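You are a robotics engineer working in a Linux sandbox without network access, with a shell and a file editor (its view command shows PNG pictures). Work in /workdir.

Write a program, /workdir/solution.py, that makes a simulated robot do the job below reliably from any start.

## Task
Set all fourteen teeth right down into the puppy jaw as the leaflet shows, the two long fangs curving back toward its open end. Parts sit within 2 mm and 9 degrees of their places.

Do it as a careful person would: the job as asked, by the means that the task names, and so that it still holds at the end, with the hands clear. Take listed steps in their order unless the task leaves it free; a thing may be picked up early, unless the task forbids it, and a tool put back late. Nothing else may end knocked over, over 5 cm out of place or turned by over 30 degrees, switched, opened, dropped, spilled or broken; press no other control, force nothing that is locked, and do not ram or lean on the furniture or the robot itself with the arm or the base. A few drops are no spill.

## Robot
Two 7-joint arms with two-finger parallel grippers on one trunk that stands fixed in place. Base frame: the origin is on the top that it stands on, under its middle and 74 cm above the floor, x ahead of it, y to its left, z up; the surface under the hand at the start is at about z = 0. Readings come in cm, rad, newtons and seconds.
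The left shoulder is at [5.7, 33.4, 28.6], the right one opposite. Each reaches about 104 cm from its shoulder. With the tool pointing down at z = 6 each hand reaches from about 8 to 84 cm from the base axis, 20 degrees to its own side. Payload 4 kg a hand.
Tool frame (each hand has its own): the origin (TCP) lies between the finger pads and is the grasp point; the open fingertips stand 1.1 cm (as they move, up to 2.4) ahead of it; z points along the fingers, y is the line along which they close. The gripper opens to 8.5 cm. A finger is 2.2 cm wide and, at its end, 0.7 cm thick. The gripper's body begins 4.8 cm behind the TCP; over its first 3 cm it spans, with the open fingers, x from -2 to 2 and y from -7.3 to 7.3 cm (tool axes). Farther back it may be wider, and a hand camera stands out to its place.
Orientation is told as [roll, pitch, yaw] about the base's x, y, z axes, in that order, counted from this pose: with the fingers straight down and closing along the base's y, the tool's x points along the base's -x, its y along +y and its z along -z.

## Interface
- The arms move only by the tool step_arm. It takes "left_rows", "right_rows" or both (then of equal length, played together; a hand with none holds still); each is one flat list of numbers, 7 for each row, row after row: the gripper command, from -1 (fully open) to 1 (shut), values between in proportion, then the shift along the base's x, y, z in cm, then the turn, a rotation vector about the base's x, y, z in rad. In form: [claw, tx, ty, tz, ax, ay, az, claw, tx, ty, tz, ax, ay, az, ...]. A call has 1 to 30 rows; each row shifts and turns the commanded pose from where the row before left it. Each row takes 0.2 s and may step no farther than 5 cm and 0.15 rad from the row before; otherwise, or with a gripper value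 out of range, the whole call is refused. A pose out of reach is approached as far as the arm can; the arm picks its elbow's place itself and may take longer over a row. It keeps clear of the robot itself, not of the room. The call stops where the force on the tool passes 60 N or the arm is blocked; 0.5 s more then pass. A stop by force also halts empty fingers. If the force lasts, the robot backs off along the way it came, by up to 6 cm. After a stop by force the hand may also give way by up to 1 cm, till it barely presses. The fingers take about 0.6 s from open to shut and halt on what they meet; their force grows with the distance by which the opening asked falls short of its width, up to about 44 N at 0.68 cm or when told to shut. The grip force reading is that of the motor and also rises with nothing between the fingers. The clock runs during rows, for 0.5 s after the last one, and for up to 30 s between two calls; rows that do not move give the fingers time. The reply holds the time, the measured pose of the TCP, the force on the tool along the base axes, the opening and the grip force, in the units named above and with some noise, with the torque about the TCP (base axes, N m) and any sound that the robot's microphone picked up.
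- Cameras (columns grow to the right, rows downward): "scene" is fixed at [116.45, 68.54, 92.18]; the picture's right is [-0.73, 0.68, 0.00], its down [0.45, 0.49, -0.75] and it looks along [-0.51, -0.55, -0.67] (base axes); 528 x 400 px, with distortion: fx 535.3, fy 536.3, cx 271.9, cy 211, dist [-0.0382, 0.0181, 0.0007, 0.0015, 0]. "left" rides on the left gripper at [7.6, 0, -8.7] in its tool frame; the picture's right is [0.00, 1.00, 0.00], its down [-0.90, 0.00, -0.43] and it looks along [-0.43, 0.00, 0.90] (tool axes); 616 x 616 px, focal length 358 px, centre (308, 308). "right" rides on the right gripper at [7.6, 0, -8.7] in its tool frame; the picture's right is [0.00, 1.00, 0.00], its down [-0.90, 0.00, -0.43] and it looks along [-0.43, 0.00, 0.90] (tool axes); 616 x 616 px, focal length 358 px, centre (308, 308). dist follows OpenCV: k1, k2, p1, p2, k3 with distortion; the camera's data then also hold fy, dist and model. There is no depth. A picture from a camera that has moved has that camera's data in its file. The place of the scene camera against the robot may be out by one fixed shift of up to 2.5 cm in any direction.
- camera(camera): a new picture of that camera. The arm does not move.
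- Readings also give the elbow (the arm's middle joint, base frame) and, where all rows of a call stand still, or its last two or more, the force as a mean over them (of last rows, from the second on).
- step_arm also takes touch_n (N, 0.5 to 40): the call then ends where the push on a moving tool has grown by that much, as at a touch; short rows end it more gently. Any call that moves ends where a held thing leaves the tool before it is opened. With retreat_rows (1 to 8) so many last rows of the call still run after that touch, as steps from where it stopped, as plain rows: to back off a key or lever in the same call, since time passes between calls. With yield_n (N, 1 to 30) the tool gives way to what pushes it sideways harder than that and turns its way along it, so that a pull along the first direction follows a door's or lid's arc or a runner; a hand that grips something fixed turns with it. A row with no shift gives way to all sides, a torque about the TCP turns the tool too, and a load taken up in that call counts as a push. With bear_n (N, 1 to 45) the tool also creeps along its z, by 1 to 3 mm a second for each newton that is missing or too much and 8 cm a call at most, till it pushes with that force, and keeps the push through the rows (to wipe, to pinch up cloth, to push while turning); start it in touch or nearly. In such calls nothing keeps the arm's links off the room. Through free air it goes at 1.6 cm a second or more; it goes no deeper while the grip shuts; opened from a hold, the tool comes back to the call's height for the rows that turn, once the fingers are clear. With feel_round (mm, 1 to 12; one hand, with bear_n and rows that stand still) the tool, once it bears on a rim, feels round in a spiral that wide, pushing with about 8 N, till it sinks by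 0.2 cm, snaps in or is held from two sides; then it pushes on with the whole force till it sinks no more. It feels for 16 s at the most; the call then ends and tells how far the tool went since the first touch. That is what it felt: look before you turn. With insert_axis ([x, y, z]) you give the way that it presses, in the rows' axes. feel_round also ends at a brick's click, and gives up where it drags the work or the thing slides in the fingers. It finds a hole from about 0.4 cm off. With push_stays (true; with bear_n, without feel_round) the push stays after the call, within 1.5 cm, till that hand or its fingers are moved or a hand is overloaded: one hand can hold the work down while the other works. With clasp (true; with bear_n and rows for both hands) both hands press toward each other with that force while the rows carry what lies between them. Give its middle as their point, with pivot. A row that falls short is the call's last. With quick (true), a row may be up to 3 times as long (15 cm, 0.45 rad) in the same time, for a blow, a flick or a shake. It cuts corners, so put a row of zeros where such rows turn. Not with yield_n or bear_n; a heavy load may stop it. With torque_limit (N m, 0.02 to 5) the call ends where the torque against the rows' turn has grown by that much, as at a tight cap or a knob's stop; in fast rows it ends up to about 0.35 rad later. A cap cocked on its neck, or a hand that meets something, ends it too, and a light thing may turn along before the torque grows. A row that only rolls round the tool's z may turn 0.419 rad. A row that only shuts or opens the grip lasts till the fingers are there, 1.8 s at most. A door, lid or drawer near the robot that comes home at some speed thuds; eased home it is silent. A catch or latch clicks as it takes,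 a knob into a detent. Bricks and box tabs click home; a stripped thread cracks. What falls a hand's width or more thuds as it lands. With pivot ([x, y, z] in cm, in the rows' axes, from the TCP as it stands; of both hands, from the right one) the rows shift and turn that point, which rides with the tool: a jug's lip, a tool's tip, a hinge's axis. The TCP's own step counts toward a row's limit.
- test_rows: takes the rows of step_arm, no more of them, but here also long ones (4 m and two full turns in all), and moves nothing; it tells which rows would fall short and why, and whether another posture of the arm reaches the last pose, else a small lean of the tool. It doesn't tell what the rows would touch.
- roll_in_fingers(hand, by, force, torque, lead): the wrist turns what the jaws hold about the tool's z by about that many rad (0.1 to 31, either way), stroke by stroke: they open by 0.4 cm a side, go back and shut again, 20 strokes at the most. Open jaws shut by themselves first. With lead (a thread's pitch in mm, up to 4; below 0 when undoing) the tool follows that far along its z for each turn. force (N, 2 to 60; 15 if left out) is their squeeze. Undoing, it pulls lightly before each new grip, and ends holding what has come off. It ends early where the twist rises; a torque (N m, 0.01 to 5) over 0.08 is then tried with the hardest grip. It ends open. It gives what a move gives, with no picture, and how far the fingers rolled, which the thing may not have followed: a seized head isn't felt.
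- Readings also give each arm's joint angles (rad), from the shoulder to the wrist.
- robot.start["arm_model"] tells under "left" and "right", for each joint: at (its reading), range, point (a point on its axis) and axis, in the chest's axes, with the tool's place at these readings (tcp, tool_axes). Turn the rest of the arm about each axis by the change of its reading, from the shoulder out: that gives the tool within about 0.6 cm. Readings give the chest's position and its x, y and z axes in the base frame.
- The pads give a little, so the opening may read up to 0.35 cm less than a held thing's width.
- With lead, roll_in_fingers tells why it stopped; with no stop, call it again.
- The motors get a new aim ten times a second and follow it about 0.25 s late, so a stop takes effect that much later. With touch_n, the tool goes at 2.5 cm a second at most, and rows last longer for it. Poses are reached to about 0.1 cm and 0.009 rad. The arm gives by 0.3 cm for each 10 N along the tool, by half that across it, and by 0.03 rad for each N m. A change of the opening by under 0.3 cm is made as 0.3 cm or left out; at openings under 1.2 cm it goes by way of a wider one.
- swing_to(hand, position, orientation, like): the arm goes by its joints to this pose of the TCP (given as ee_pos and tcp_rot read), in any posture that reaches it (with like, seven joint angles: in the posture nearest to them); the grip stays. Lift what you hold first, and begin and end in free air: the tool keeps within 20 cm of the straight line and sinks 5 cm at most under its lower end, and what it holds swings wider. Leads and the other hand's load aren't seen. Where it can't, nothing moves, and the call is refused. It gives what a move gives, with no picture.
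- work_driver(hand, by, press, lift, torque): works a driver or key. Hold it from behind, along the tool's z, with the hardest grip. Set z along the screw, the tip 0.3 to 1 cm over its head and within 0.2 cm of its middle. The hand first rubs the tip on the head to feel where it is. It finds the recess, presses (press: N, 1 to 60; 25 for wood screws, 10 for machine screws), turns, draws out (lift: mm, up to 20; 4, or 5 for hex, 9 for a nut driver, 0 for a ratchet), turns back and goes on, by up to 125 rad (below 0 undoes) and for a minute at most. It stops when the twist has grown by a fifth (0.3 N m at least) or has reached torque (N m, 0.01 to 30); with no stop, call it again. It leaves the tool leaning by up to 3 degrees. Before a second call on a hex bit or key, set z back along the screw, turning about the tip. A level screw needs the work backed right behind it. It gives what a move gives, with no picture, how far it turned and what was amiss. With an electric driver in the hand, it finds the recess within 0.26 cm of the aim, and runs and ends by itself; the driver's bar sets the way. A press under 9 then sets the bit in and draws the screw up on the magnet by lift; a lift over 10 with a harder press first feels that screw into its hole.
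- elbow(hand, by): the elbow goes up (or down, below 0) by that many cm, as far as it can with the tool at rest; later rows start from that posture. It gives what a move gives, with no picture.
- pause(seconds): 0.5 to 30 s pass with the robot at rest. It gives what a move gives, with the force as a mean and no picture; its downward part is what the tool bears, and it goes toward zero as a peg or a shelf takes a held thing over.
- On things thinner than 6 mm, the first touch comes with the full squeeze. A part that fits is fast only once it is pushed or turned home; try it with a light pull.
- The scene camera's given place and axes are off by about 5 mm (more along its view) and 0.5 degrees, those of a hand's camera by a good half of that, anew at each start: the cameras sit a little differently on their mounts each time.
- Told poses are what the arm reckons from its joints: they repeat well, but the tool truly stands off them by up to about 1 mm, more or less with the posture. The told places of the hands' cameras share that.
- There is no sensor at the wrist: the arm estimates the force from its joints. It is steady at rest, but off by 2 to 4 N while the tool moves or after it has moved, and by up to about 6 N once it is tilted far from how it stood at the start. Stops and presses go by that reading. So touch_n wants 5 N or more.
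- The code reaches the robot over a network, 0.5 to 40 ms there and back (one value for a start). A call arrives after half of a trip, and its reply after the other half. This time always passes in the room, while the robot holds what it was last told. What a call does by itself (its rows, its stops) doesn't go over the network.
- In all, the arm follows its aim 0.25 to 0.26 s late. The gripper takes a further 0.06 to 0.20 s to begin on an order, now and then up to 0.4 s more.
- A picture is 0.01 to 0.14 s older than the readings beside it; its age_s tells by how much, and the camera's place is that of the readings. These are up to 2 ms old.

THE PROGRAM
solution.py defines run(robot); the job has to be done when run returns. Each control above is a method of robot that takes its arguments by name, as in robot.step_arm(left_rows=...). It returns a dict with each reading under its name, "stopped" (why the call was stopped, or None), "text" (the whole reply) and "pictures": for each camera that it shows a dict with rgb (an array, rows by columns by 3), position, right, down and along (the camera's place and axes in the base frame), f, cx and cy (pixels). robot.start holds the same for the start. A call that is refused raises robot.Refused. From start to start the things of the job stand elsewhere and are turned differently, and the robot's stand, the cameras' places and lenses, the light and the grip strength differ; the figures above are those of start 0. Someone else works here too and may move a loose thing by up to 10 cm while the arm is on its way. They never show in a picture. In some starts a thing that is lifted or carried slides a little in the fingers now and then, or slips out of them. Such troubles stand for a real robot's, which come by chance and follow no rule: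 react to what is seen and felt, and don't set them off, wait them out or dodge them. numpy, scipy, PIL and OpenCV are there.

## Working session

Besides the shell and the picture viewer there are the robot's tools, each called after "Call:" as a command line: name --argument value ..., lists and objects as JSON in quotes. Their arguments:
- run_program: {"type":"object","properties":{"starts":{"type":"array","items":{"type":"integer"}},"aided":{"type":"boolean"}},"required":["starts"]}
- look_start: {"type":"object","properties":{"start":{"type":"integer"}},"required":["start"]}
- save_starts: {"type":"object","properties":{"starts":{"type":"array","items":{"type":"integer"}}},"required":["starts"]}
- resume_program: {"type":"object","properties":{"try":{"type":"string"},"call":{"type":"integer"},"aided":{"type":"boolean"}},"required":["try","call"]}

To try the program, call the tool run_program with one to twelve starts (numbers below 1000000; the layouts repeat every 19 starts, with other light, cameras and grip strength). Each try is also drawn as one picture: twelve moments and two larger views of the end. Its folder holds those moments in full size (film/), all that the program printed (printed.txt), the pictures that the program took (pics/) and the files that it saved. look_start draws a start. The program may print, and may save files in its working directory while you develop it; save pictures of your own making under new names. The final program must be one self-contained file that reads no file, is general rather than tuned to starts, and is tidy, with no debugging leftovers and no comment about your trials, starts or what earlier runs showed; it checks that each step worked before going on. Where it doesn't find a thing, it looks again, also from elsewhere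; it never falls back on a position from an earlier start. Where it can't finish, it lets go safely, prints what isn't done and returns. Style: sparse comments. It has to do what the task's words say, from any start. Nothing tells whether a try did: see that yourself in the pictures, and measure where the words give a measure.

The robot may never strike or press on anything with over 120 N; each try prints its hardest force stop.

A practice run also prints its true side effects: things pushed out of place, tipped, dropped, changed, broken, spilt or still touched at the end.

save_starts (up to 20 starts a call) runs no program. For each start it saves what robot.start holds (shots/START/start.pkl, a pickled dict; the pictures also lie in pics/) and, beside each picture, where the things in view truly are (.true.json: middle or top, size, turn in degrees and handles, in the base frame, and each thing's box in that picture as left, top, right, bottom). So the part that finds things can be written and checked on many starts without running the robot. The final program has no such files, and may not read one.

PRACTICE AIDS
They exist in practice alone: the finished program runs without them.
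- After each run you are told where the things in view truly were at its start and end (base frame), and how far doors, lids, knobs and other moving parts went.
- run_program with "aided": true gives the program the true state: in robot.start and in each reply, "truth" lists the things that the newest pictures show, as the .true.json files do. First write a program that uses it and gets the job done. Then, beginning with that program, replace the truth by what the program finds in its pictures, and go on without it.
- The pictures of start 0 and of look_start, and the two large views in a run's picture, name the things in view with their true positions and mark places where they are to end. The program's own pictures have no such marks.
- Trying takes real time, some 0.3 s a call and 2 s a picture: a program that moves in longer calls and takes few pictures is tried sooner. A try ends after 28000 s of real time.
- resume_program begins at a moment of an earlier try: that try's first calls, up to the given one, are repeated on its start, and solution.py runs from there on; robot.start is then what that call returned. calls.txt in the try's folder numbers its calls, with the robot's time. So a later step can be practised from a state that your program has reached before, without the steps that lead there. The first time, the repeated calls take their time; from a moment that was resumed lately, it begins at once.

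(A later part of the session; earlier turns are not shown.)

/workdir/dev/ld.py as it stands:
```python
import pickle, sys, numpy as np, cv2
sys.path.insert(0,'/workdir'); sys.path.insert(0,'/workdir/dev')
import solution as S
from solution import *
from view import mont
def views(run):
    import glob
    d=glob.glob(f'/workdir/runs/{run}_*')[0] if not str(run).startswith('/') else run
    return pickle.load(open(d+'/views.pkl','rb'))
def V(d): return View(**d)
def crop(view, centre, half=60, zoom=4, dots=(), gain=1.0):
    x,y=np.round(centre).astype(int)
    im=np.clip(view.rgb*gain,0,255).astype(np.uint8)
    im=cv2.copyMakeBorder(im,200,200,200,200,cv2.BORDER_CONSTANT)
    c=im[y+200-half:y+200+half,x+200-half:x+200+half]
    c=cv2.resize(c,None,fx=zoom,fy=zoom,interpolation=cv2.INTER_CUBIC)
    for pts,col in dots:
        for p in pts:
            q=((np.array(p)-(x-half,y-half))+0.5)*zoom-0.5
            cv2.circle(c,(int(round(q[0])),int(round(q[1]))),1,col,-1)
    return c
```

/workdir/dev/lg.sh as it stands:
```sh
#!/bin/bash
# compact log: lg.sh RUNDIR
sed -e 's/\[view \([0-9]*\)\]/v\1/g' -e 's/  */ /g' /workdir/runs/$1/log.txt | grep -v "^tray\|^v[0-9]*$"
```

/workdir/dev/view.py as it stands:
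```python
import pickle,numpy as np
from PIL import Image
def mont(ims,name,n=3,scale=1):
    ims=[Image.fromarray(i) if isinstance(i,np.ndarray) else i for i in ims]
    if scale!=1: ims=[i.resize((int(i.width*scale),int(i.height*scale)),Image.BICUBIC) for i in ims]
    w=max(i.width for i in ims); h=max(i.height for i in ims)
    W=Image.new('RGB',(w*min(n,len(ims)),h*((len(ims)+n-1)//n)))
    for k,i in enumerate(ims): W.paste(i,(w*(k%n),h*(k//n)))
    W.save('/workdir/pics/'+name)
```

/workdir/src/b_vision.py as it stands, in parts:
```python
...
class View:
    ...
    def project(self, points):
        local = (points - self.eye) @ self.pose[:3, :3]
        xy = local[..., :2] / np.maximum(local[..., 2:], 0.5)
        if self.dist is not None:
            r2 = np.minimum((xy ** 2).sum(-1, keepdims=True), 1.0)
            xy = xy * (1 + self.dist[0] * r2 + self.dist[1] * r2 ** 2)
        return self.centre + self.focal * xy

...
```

Call:
run_program --starts '[0,11]' --aided true

```text
start 0: the program ran to its end; ended at 4835 s after 2930 calls; force stops 0; side effects: none; picture: runs/014_start0/film.png
truly, at the start (base frame, cm): puppy jaw middle [48.8, 6.3, 2.2], turned 85.0 degrees; incisor tooth middle [46.1, -24.8, 2.6], turned 92.0 degrees; incisor tooth middle [38.1, -13.1, 2.6], turned 92.0 degrees; incisor tooth middle [53.3, -18.5, 2.6], turned 92.0 degrees; canine tooth middle [38.2, -19.1, 4.1], turned 92.0 degrees; small cheek tooth middle [53.6, -24.5, 2.6], turned 92.0 degrees; medium cheek tooth middle [45.6, -12.8, 2.8], turned 92.0 degrees; large cheek tooth middle [45.8, -18.8, 2.9], turned 92.0 degrees; incisor tooth middle [56.7, 25.3, 2.6], turned 93.0 degrees; incisor tooth middle [48.8, 30.8, 2.6], turned 93.0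 degrees; incisor tooth middle [41.0, 36.4, 2.6], turned 93.0 degrees; canine tooth middle [55.8, 37.3, 4.1], turned 93.0 degrees; small cheek tooth middle [41.7, 24.4, 2.6], turned 93.0 degrees; medium cheek tooth middle [56.3, 31.3, 2.8], turned 93.0 degrees; large cheek tooth middle [48.4, 36.8, 2.9], turned 93.0 degrees; puppy jaw parts tray middle [45.8, -18.8, 0.8], turned 92.0 degrees
truly, at the end (base frame, cm): puppy jaw middle [48.8, 6.3, 2.2], turned 85.0 degrees; incisor tooth middle [58.6, 7.7, 4.7], turned 84.0 degrees; incisor tooth middle [57.6, 1.6, 4.7], turned 85.0 degrees; incisor tooth middle [58.3, 3.1, 4.7], turned 85.0 degrees; canine tooth middle [54.7, 0.1, 5.8], turned 84.0 degrees; small cheek tooth middle [46.8, -30.5, 0.7], turned -21.0 degrees; medium cheek tooth middle [46.3, 0.4, 4.9], turned 85.0 degrees; large cheek tooth middle [41.4, 0.1, 5.0], turned 85.0 degrees; incisor tooth middle [63.2, 8.2, 0.6], turned 14.0 degrees; incisor tooth middle [58.6, 4.6, 4.7], turned 85.0 degrees; incisor tooth middle [58.8, 6.1, 4.7], turned 85.0 degrees; canine tooth middle [55.7, 11.3, 5.8], turned 85.0 degrees; small cheek tooth middle [51.3, 11.5, 4.7], turned 85.0 degrees; medium cheek tooth middle [40.3, 18.8, 1.3], turned 14.0 degrees; large cheek tooth middle [53.0, 28.0, 3.8], turned 155.0 degrees; teal t-shirt middle [46.6, -54.6, 4.6], its own corners (two of the hem, then the upper outer ends) [[50.9, -44.8, 0.2], [49.0, -48.0, 0.1], [42.6, -45.0, 3.0], [44.1, -45.0, 0.4]], the middle of its top edge [44.5, -60.5, 7.9], 13% lying open
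Not done: the large cheek tooth at (6.8, 6.8) cm of the jaw.
Not done: the medium cheek tooth at (6.1, 1.9) cm of the jaw.
Not done: the small cheek tooth at (-5.5, -2.1) cm of the jaw.
Not done: the incisor at (3.9, -9.2) cm of the jaw.

start 11: the program ran to its end; ended at 4234 s after 2355 calls; force stops 0; side effects: none; picture: runs/014_start11/film.png
truly, at the start (base frame, cm): puppy jaw middle [53.9, 6.2, 2.2], turned -84.0 degrees; incisor tooth middle [48.8, -23.7, 2.6], turned 95.0 degrees; incisor tooth middle [40.2, -12.5, 2.6], turned 95.0 degrees; incisor tooth middle [55.7, -17.0, 2.6], turned 95.0 degrees; canine tooth middle [40.6, -18.5, 4.1], turned 95.0 degrees; small cheek tooth middle [56.3, -23.0, 2.6], turned 95.0 degrees; medium cheek tooth middle [47.7, -11.8, 2.8], turned 95.0 degrees; large cheek tooth middle [48.3, -17.7, 2.9], turned 95.0 degrees; incisor tooth middle [57.4, 30.4, 2.6], turned 109.0 degrees; incisor tooth middle [48.4, 33.7, 2.6], turned 109.0 degrees; incisor tooth middle [39.3, 37.0, 2.6], turned 109.0 degrees; canine tooth middle [53.4, 41.7, 4.1], turned 109.0 degrees; small cheek tooth middle [43.2, 25.6, 2.6], turned 109.0 degrees; medium cheek tooth middle [55.5, 36.1, 2.8], turned 109.0 degrees; large cheek tooth middle [46.4, 39.4, 2.9], turned 109.0 degrees; puppy jaw parts tray middle [48.4, 33.7, 0.8], turned 109.0 degrees
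truly, at the end (base frame, cm): puppy jaw middle [53.9, 6.2, 2.2], turned -84.0 degrees; incisor tooth middle [44.5, 2.9, 4.7], turned 97.0 degrees; incisor tooth middle [45.3, 1.5, 4.7], turned 95.0 degrees; incisor tooth middle [42.3, 1.8, 3.3], turned 97.0 degrees; canine tooth middle [55.7, -13.9, 5.0], turned 126.0 degrees; small cheek tooth middle [45.2, -21.0, 3.5], turned -25.0 degrees; medium cheek tooth middle [56.5, 0.4, 4.9], turned 95.0 degrees; large cheek tooth middle [61.5, 0.1, 5.0], turned 96.0 degrees; incisor tooth middle [49.4, 17.6, 0.6], turned 44.0 degrees; incisor tooth middle [44.2, 4.5, 4.7], turned 95.0 degrees; incisor tooth middle [44.0, 6.0, 4.7], turned 95.0 degrees; canine tooth middle [47.0, 11.2, 5.8], turned -85.0 degrees; small cheek tooth middle [51.4, 11.5, 4.7], turned 95.0 degrees; medium cheek tooth middle [55.4, 12.5, 4.9], turned 95.0 degrees; large cheek tooth middle [60.2, 13.6, 5.0], turned 96.0 degrees; teal t-shirt middle [46.6, -54.6, 4.6], its own corners (two of the hem, then the upper outer ends) [[50.9, -44.8, 0.2], [49.0, -48.0, 0.1], [42.6, -45.0, 3.0], [44.1, -45.0, 0.4]], the middle of its top edge [44.5, -60.5, 7.9], 13% lying open
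Not done: the small cheek tooth at (5.5, -2.1) cm of the jaw.
Not done: the incisor at (-3.9, -9.2) cm of the jaw.
Not done: the incisor at (-2.34, -9.75) cm of the jaw.
Not done: the fang at (5.6, -6.7) cm of the jaw.
```

```bash
cd /workdir; dev/lg.sh 014_start0 | grep -v "truth-est\| grip \| tooth \[\| jaw \| in \[\|held" | sed -e 's/suspect \([a-z]*\)[a-z ]*/S-\1/g' | cut -c1-200 | head -120
```

```text
calibrate left [14, 14, 14, 14] (array([-0.24, -0.06, 0.22]), array([ 0.08, -0.19, 0.17]), array([48.76, 6.34, 4.4 ]), 85.01805584714626)
calibrate right [14, 14, 13, 14] (array([-0.01, -0.18, 0.19]), array([ 0.57, -0.23, -0.13]), array([48.84, 6.39, 4.4 ]), 85.28788697485317)
large cheek tooth right -6.80 [ 45.98 -18.76 4.97 0. -0. -3.09] [41.51 0.17 7.08 0. 0. 3.06] 74.90
 seated [-0. 0.01 -0.03] 0.89
large cheek tooth left 6.80 [48.47 36.87 5. -0. 0. -3.08] [42.55 13.8 7.1 0. -0. 3.06] 109.50
TROUBLE dropped for a test
large cheek tooth left None [49.22 18.11 2.89 0. -0. 1.3 ] [45.85 27.98 4.45 0. 0. -2.29] 193.80
large cheek tooth left None [45.55 27.74 4.18 0.51 -0.35 0.97] [51.61 28.72 4.8 -0.34 -0.71 2.69] 234.70
TROUBLE no large cheek tooth within reach
TROUBLE no large cheek tooth within reach
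TROUBLE no large cheek tooth within reach
TROUBLE no large cheek tooth within reach
TROUBLE no large cheek tooth within reach
TROUBLE no large cheek tooth within reach
medium cheek tooth right -6.10 [ 45.68 -12.75 4.95 -0. -0. -3.09] [46.33 0.42 7.06 0. -0. 3.05] 1095.50
 seated [-0. 0.01 -0.03] 0.88
medium cheek tooth left 6.10 [56.3 31.37 5. -0. -0. -3.09] [47.33 12.63 7.05 0. -0. 3.06] 1128.70
TROUBLE dropped for a test
TROUBLE no medium cheek tooth within reach
TROUBLE no medium cheek tooth within reach
TROUBLE no medium cheek tooth within reach
TROUBLE no medium cheek tooth within reach
TROUBLE no medium cheek tooth within reach
TROUBLE no medium cheek tooth within reach
small cheek tooth right -5.50 [ 53.73 -24.4 5.01 -0. -0. -3.09] [50.38 0.71 7.07 0. -0. 3.05] 2203.00
TROUBLE dropped for a test
small cheek tooth left 5.50 [41.69 24.45 5.01 -0. -0. -3.09] [51.33 11.65 7.11 0. -0. 3.05] 2433.60
 seated [-0. -0.01 -0. ] 0.80
TROUBLE no small cheek tooth within reach
TROUBLE no small cheek tooth within reach
TROUBLE no small cheek tooth within reach
TROUBLE no small cheek tooth within reach
TROUBLE no small cheek tooth within reach
TROUBLE no small cheek tooth within reach
incisor right -3.90 [ 38.21 -13.08 4.96 -0. 0. -1.52] [57.57 1.65 7.07 0. -0. -1.66] 3425.10
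 seated [ 0.02 -0.01 -0.04] 0.91
incisor right -2.34 [ 53.4 -17.96 4.98 0. 0. -1.52] [58.31 3.65 7.03 -0. -0. -1.65] 3459.50
 seated [ 0.02 -0.01 0.05] 0.94
incisor left -0.78 [56.65 25.8 4.98 -0. 0. 1.63] [58.69 5.17 7.04 -0. -0. 1.49] 3499.00
DROPPED incisor [60.69 7.42 12.96]
TROUBLE dropped for a test
 S-incisor[62.71 9.46 0.6 ]
v628 fallen incisor [63.17 8.26 0.67] [-0.26 0.97 -0.02] 1.80 0.73
v647 S-incisor[62.89 9.06 0.6 ]
v650 fallen incisor [63.18 8.27 0.69] [-0.28 0.96 -0.03] 2.12 0.76
incisor left -0.78 [48.79 31.35 4.96 0. 0. 1.63] [58.7 5.14 7.08 0. -0. 1.48] 3732.60
 seated [ 0.02 0.01 -0.04] 0.91
incisor left 0.78 [40.93 36.9 4.96 -0. 0. 1.62] [58.84 6.71 7.09 0. -0. 1.48] 3764.20
 seated [ 0. 0. -0.04] 0.96
incisor left 2.34 [ 46.2 -24.29 4.97 0. 0. 1.62] [58.73 8.28 7.09 0. 0. 1.48] 3794.30
 seated [-0.02 -0. 0.02] 0.89
TROUBLE no incisor within reach
 S-incisor[63.13 9.23 0.6 ]
v685 fallen incisor [63.17 8.26 0.65] [-0.26 0.96 -0.03] 1.72 0.77
TROUBLE no incisor within reach
 S-incisor[63.13 9.28 0.6 ]
v713 fallen incisor [63.18 8.25 0.64] [-0.28 0.96 -0.02] 1.65 0.75
TROUBLE no incisor within reach
 S-incisor[63.09 9.26 0.6 ]
v741 fallen incisor [63.18 8.26 0.62] [-0.29 0.96 -0.02] 1.58 0.77
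TROUBLE no incisor within reach
 S-incisor[63.16 9.26 0.6 ]
v769 fallen incisor [63.18 8.26 0.63] [-0.29 0.96 -0.01] 1.64 0.79
TROUBLE no incisor within reach
 S-incisor[63.1 9.25 0.6 ]
v797 fallen incisor [63.19 8.26 0.65] [-0.28 0.96 -0.02] 1.58 0.75
TROUBLE no incisor within reach
 S-incisor[63.12 9.25 0.6 ]
v825 fallen incisor [63.18 8.27 0.66] [-0.28 0.96 -0.02] 1.59 0.77
fang right -5.60 [ 38.43 -19.08 5.33 -0.01 -0.01 -3.08] [54.94 0.17 7.07 0. -0. 3.05] 4758.00
 seated [-0.01 -0.01 0.03] 0.85
fang left 5.60 [55.91 37.31 5.38 0. -0.01 -3.08] [55.85 11.38 7.04 0. -0. 3.06] 4794.90
 seated [ 0.03 0.01 -0.02] 0.94
```

```bash
cd /workdir && dev/lg.sh 014_start0 | grep -n "fallen\|DROPPED\|TROUBLE\|None\|down\|suspect\|swung\|short" | sed -e 's/suspect \([a-z]*\)[a-z ]*/S-\1/g' -e 's/cheek tooth//g' | cut -c1-170 | awk 'NR<=22 || (NR>40 && NR<52) || (NR>75 && NR<90)'; echo; dev/lg.sh 014_start11 | grep -n "fallen\|DROPPED\|TROUBLE\|None\|down\|swung\|short" | sed -e 's/suspect \([a-z]*\)[a-z ]*/S-\1/g' -e 's/cheek tooth//g' | cut -c1-170 | head -70
```

```text
14:DROPPED large  [42.65 19.59 13.04]
15:TROUBLE dropped for a test
16:v19 S-large[48.67 17.39 0.6 ]
17:v22 fallen large  [49.36 18.68 1.04] [-0.93 -0.13 -0.33] 8.09 0.82
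19:v29 S-large[48.97 17.26 0.6 ]
20:v32 fallen large  [49.37 18.67 1.04] [-0.94 -0.12 -0.33] 8.39 0.82
21:large  left None [49.22 18.11 2.89 0. -0. 1.3 ] [45.85 27.98 4.45 0. 0. -2.29] 193.80
23: grip 3.92 3.91 [2.3 0. 1.5] down [-0. 0.04 -0.86] [0.2 0.5 0.6]
24:v36 fallen large  [45.96 28.34 2.55] [-0.99 -0. 0.16] 7.98 0.94
25:large  left None [45.55 27.74 4.18 0.51 -0.35 0.97] [51.61 28.72 4.8 -0.34 -0.71 2.69] 234.70
31: truth-est [ 0.05 -0.09 -0.03] down [ 0.01 -0.05 -0.88] [ 1.8 -0.3 -0.7]
32:v42 fallen large  [53.05 27.75 2.37] [0.02 0.64 0.77] -1.70 0.37
33:TROUBLE no large  within reach
35:v52 S-large[52.33 26.92 2.2 ]
36:v55 fallen large  [52.63 28.1 2.76] [-0.02 0.18 0.98] -1.22 0.30
37:v57 S-large[57.99 3.32 5. ]
38:v60 fallen large  [59.61 5.46 5.96] [-0.39 0.12 0.91] -4.91 0.50
39: S-large[58.37 4.75 5. ] S-large[57.49 1.87 5. ]
40:TROUBLE no large  within reach
42:v74 S-large[52.37 26.91 2.2 ]
43:v77 fallen large  [53.06 27.65 2.45] [0.05 0.6 0.8 ] -1.39 0.40
44:v79 S-large[58.07 3.27 5. ]
65:TROUBLE no large  within reach
67:v149 S-large[52.27 26.84 2.2 ]
68:v152 fallen large  [53.02 27.7 2.75] [0.06 0.49 0.87] -1.04 0.38
69:v154 S-large[57.96 3.34 5. ]
70:v157 fallen large  [59.58 5.56 5.88] [-0.38 0.06 0.92] -5.04 0.44
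71: S-large[58.21 6.32 5. ]
72:v160 fallen large  [58.81 7.46 3.57] [-0.14 0.8 -0.58] -6.15 0.37
73: S-large[58.34 4.71 5. ]
74:TROUBLE no large  within reach
76:v174 S-large[52.28 26.83 2.2 ]
77:v177 fallen large  [52.89 27.77 2.54] [-0.03 0.59 0.8 ] -1.54 0.30
115: S-large[57.93 3.26 5. ] S-large[58.16 6.21 5. ]
116:TROUBLE no medium  within reach
118:v258 S-medium[39.2 17.89 0.6 ]
119:v261 fallen medium  [40.42 18.93 1.32] [-0.72 0.31 -0.62] 6.15 0.93
120:v264 S-large[52.23 26.81 2.2 ]
121:v267 fallen large  [53.04 27.68 2.37] [0.03 0.61 0.79] -1.66 0.34
122:v269 S-large[58.05 4.07 5. ]
123:v272 fallen large  [59.65 6.78 5.83] [-0.44 -0.02 0.9 ] -5.22 0.47
124: S-large[58.17 6.24 5. ]
125:v275 fallen large  [58.79 7.54 3.62] [-0.14 0.79 -0.6 ] -6.29 0.38
126: S-large[57.85 7.72 5. ]
127:TROUBLE no medium  within reach
129:v286 S-medium[39.15 17.87 0.6 ]
130:v289 fallen medium  [40.44 18.93 1.31] [-0.73 0.34 -0.6 ] 6.11 0.84

46:DROPPED small  [ 53.47 -10.95 13.03]
47:TROUBLE dropped for a test
49:v34 fallen small  [69.89 -9.42 0.71] [-0.99 0.01 0.16] 3.66 0.97
52:v44 fallen small  [69.9 -9.43 0.68] [-0.99 0.01 0.16] 3.90 0.97
53:small  right None [69.04 -9.68 2.68 0.18 -0.6 -2.82] [ 46.66 -21.72 4.64 0.32 0.72 2.72] 306.80
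59: truth-est [ 0.15 -0.11 -0.04] down [ 0.07 0.06 -0.91] [0.1 0.5 3.4]
60:v50 fallen small  [ 45.18 -20.87 2.61] [-0.07 0.03 1. ] -0.06 0.47
61:TROUBLE no small  within reach
64:v60 fallen small  [ 45.14 -21.15 3.05] [ 0.08 -0.01 1. ] 0.16 0.46
65:TROUBLE no small  within reach
68:v79 fallen small  [ 45.11 -20.96 2.94] [-0.1 0.09 0.99] 0.08 0.45
69:TROUBLE no small  within reach
72:v98 fallen small  [ 45.17 -20.87 2.68] [-0.06 0.03 1. ] -0.03 0.45
73:TROUBLE no small  within reach
76:v117 fallen small  [ 45.1 -21.12 2.91] [ 0. -0.06 1. ] 0.09 0.47
77:TROUBLE no small  within reach
80:v136 fallen small  [ 45.05 -21.15 2.94] [0.01 0.02 1. ] 0.14 0.41
81:TROUBLE no small  within reach
84:v155 fallen small  [ 45.1 -21.05 2.72] [ 0.01 -0.07 1. ] -0.08 0.45
96:DROPPED incisor [41.11 3.83 12.97]
97:TROUBLE dropped for a test
100:v180 fallen small  [ 45.34 -21.48 2.49] [-0.09 0.09 0.99] 0.01 0.45
102:v188 fallen incisor [42.17 1.84 3.22] [0.02 0.08 1. ] 0.48 0.59
114:DROPPED incisor [45.04 11.36 13.02]
115:TROUBLE dropped for a test
117:v200 fallen incisor [49.35 17.65 0.56] [ 0.07 1. -0.01] 2.62 0.84
120:v211 fallen small  [ 45.11 -20.91 2.7 ] [-0.03 0.06 1. ] -0.08 0.44
122:v215 fallen incisor [49.36 17.63 0.59] [ 0.07 1. -0.02] 2.84 0.90
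124:v222 fallen incisor [42.18 1.86 3.26] [-0.01 0.09 1. ] 0.60 0.66
141:TROUBLE no incisor within reach
144:v242 fallen small  [ 45.15 -20.91 2.74] [-0.06 0.01 1. ] -0.00 0.49
146:v246 fallen incisor [49.35 17.64 0.62] [ 0.12 0.99 -0.02] 2.85 0.89
148:v253 fallen incisor [42.29 1.86 3.1 ] [0.01 0.01 1. ] 0.44 0.64
149:TROUBLE no incisor within reach
152:v267 fallen small  [ 45.06 -21.13 2.96] [-0.04 -0.12 0.99] 0.08 0.42
154:v271 fallen incisor [49.37 17.64 0.63] [ 0.13 0.99 -0.02] 2.88 0.91
156:v278 fallen incisor [42.34 1.83 3.04] [-0.02 0.01 1. ] 0.36 0.60
157:TROUBLE no incisor within reach
160:v292 fallen small  [ 45.06 -21.17 3.07] [-0. -0.03 1. ] 0.22 0.51
162:v296 fallen incisor [49.35 17.64 0.6 ] [ 0.21 0.98 -0.02] 2.85 0.81
164:v303 fallen incisor [42.34 1.85 3.04] [-0.01 0.01 1. ] 0.40 0.61
165:TROUBLE no incisor within reach
168:v317 fallen small  [ 45.09 -21.1 2.91] [-0.01 -0.06 1. ] 0.02 0.47
170:v321 fallen incisor [49.37 17.65 0.58] [ 0.14 0.99 -0.01] 2.92 0.86
172:v328 fallen incisor [42.34 1.83 3.04] [-0. 0.01 1. ] 0.45 0.59
173:TROUBLE no incisor within reach
176:v342 fallen small  [ 45.05 -20.94 2.83] [-0.07 0.09 0.99] 0.03 0.48
178:v346 fallen incisor [49.36 17.65 0.59] [ 0.13 0.99 -0.02] 2.80 0.88
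180:v353 fallen incisor [42.3 1.85 3.14] [-0. 0. 1.] 0.41 0.59
184:DROPPED fang [ 44.78 -10.51 13.25]
185:TROUBLE dropped for a test
187:v362 fallen fang [44.78 -6.69 2.03] [-0.05 0.97 -0.22] 4.14 0.97
190:TROUBLE the right arm did not get there: out of reach
191:swung right [-0.42 0.3 0.15 1.36 -0.04 1.49 -1.16]
194:v373 fallen fang [44.76 -6.69 2.04] [-0.05 0.97 -0.22] 5.04 0.96
196:v376 fallen small  [ 45.06 -21.1 3.01] [-0. -0.06 1. ] 0.17 0.44
199:v380 fallen incisor [49.36 17.66 0.58] [ 0.08 1. -0.02] 2.86 0.89
201:v387 fallen incisor [42.32 1.87 3.16] [0. 0. 1.] 0.51 0.63
202:fang right None [44.78 -8.05 4.15 0. 0. -1.55] [ 43.62 -16.26 4.78 -0. -0. -1.97] 2554.70
204: grip 1.84 1.88 [-1.1 -1.1 1.3] down [-0.01 -0.01 -0.95] [-0.5 -0.8 2.2]
205:v395 fallen fang [ 44.03 -15.3 2.7 ] [0.04 1. 0.02] 3.61 0.91
206:fang right None [ 44.11 -15.27 4.41 -0.58 0.28 -1.96] [ 54.46 -14.78 5.11 0.53 -0.73 -2.51] 2593.10
212: truth-est [-0.09 -0.21 0.18] down [-0. 0.01 -1.12] [-0.9 -4.9 5.4]
213:v401 fallen fang [ 55.85 -13.8 3.85] [ 0.05 -0. 1. ] -0.52 0.46
222:TROUBLE no fang within reach
225:v414 fallen fang [ 55.87 -13.89 3.71] [ 0.02 -0. 1. ] -0.86 0.38
227:v417 fallen small  [ 45.01 -21.12 3.1 ] [-0.01 -0.07 1. ] 0.37 0.44
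229:v420 fallen fang [70.48 -0.39 3.19] [0.54 0.22 0.81] -3.47 0.15
231:v424 fallen incisor [49.37 17.64 0.61] [ 0.12 0.99 -0.02] 2.91 0.88
233:v427 fallen fang [32.12 61.44 4.51] [ 0.14 -0.41 0.9 ] -6.34 0.05
```

```bash
cd /workdir && cat > dev/f1.py <<'E'
from ld import *
out=[]
for run,last,p in (('014_start0',42,(53,28,3.5)),('014_start11',50,(45.2,-21,3.3)),('014_start11',188,(42.3,1.8,3.3)),('014_start11',401,(55.7,-13.9,4.5)),('014_start0',261,(40.4,18.9,1.3))):
    vs=views('/workdir/runs/'+run)
    sel=vs[last-2:last+1]
    pickle.dump(sel,open(f'/workdir/dev/case_{run}_{last}.pkl','wb'))
    for d in sel:
        v=V(d); out.append(crop(v,v.project(np.array(p)),half=60,zoom=2))
im=np.vstack([np.hstack(out[i*3:i*3+3]+ (out[i*3+3:i*3+6] if i<4 else [np.zeros_like(out[0])]*3)) for i in (0,2,4)])
cv2.imwrite('/workdir/pics/f1.png',im[...,::-1])
E
cd dev && time python3 f1.py
```

```text
real	0m3.358s
user	0m0.686s
sys	0m2.430s
```

View /workdir/pics/f1.png

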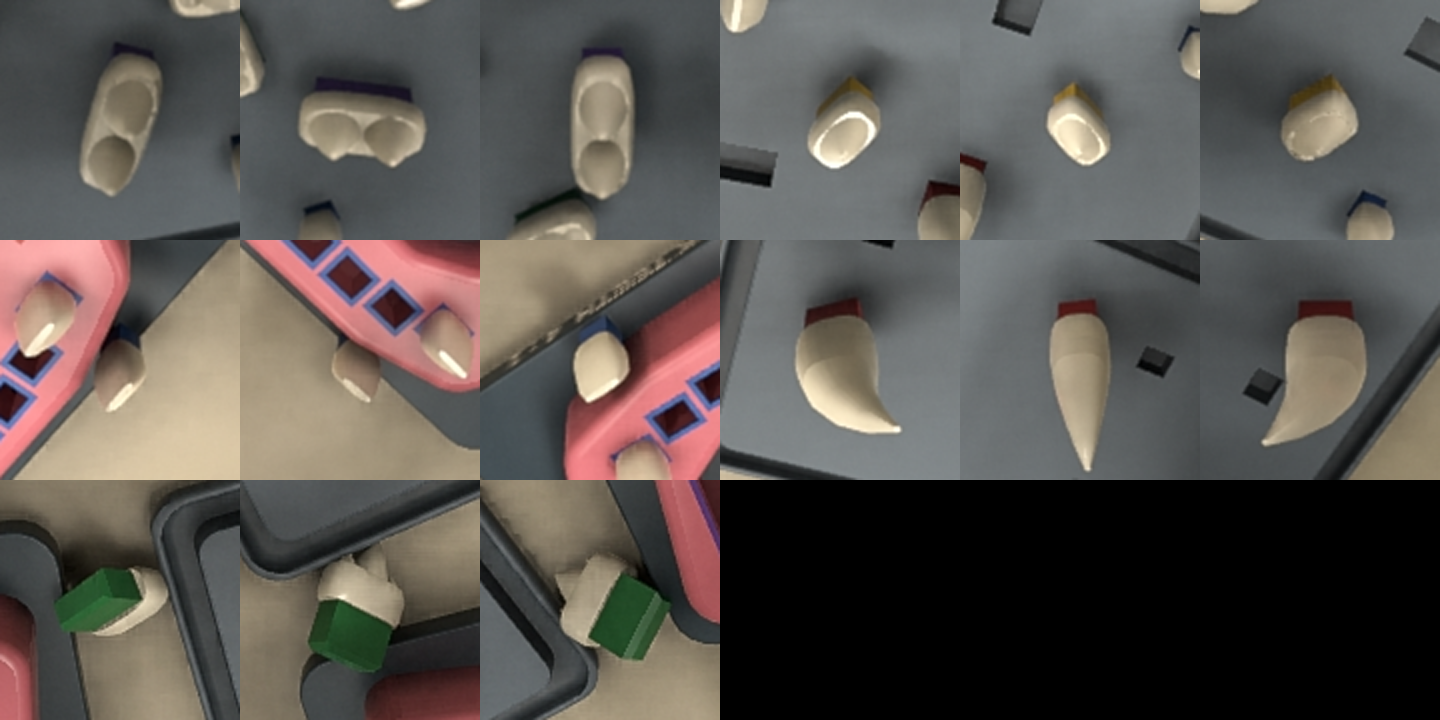

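```bash
cd /workdir && cat > dev/fake.py <<'E'
from ld import *
import json, time
class Fake:
    Refused=KeyError
    def __init__(s,n): s.start=pickle.load(open(f'/workdir/shots/{n}/start.pkl','rb'))
    def test_rows(s,**k): return {'text':'ok'}
def truth(n):
    return json.load(open(f'/workdir/shots/{n}/pics/000_scene.true.json'))
E
cd dev; python3 - <<'E'
from fake import *
t=truth(0)
t=t if isinstance(t,list) else t.get('things',t)
for x in t: 
    if 'tooth' not in x['name'] or x is t[1]: print(x)
E
cat t1.py | head -30
```

```text
{'name': 'puppy jaw', 'centre': [48.8, 6.3, 2.2], 'size': [20.0, 25.0, 4.4], 'yaw': 85.0, 'tilt': 0, 'foot_top_z': [0.0, 4.4], 'box': [231, 195, 360, 291]}
{'name': 'incisor tooth', 'centre': [46.1, -24.8, 2.6], 'size': [1.4, 1.2, 3.8], 'yaw': 92.0, 'tilt': 0, 'foot_top_z': [0.7, 4.5], 'box': [218, 166, 224, 176]}
{'name': 'puppy jaw parts tray', 'centre': [45.8, -18.8, 0.8], 'size': [20.0, 24.0, 1.6], 'yaw': 92.0, 'tilt': 0, 'foot_top_z': [0.0, 1.6], 'box': [179, 153, 292, 227]}
import pickle,json,time,sys
sys.path.insert(0,'/workdir'); exec(open('/workdir/solution.py').read())
np.set_printoptions(precision=2,suppress=True,linewidth=150)
def truth(s):
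    T={}
    for c in ['scene','left','right']:
        for t in json.load(open(f'shots/{s}/pics/000_{c}.true.json'))['things']: T[(t['name'],tuple(t['centre']))]=t
    return list(T.values())
def tool_of(r,h): return frame(r[h+'_ee_pos'],Rotation.from_euler('xyz',r[h+'_tcp_rot']).as_rotvec())@DOWN
if __name__=='__main__':
  mp=match_plan; ms=[]
  def match_plan(*a,**k):
    r=mp(*a,**k); ms.append(round(r[1],2)); return r
  for s in map(int,sys.argv[1:]):
    st=pickle.load(open(f'shots/{s}/start.pkl','rb')); T=truth(s); t0=time.time(); ms.clear()
    sc=Camera().view(st['pictures']['scene']); J=[t for t in T if t['name']=='puppy jaw'][0]
    j=spot_jaw([sc]); a=spot_tray([sc],[j]); b=spot_tray([sc],[j,a]) if a is not None else None; c=spot_tray([sc],[x for x in(j,a,b) if x is not None])
    L=[t for t in T if 'large' in t['name']]
    out=f"{s} jaw {j[:2,3]-J['centre'][:2]} third {c is not None} {ms} "
    for tr in (a,b):
        if tr is None: out+=' NOTRAY'; continue
        l=min(L,key=lambda t:norm(tr[:2,3]-t['centre'][:2])); out+=f" {norm(tr[:2,3]-l['centre'][:2]):.1f}/{(np.degrees(heading(tr))-l['yaw']+90)%180-90:.0f}"
    for h in('left','right'):
        v=Camera().view(st['pictures'][h],tool_of(st,h)); ms.clear()
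        q=outline_jaw(v,j[:2,3],8)
        out+=f" | {ms[-1]} "+('none' if q is None else f"{norm(q[:2,3]-J['centre'][:2]):.1f}/{np.degrees(wrap(heading(q)-np.radians(J['yaw']))):.0f} r{len(rim_marks(v,q,SOCKETS,.4).points)//2}")
        for tr in (a,b):
            if tr is not None and v.shows(apply(tr,rectangle(0,6,7.5))).all():
                tr=spot_tray([v],[j],tr[:2,3],6)
                if tr is None: out+=' LOST'; continue
```

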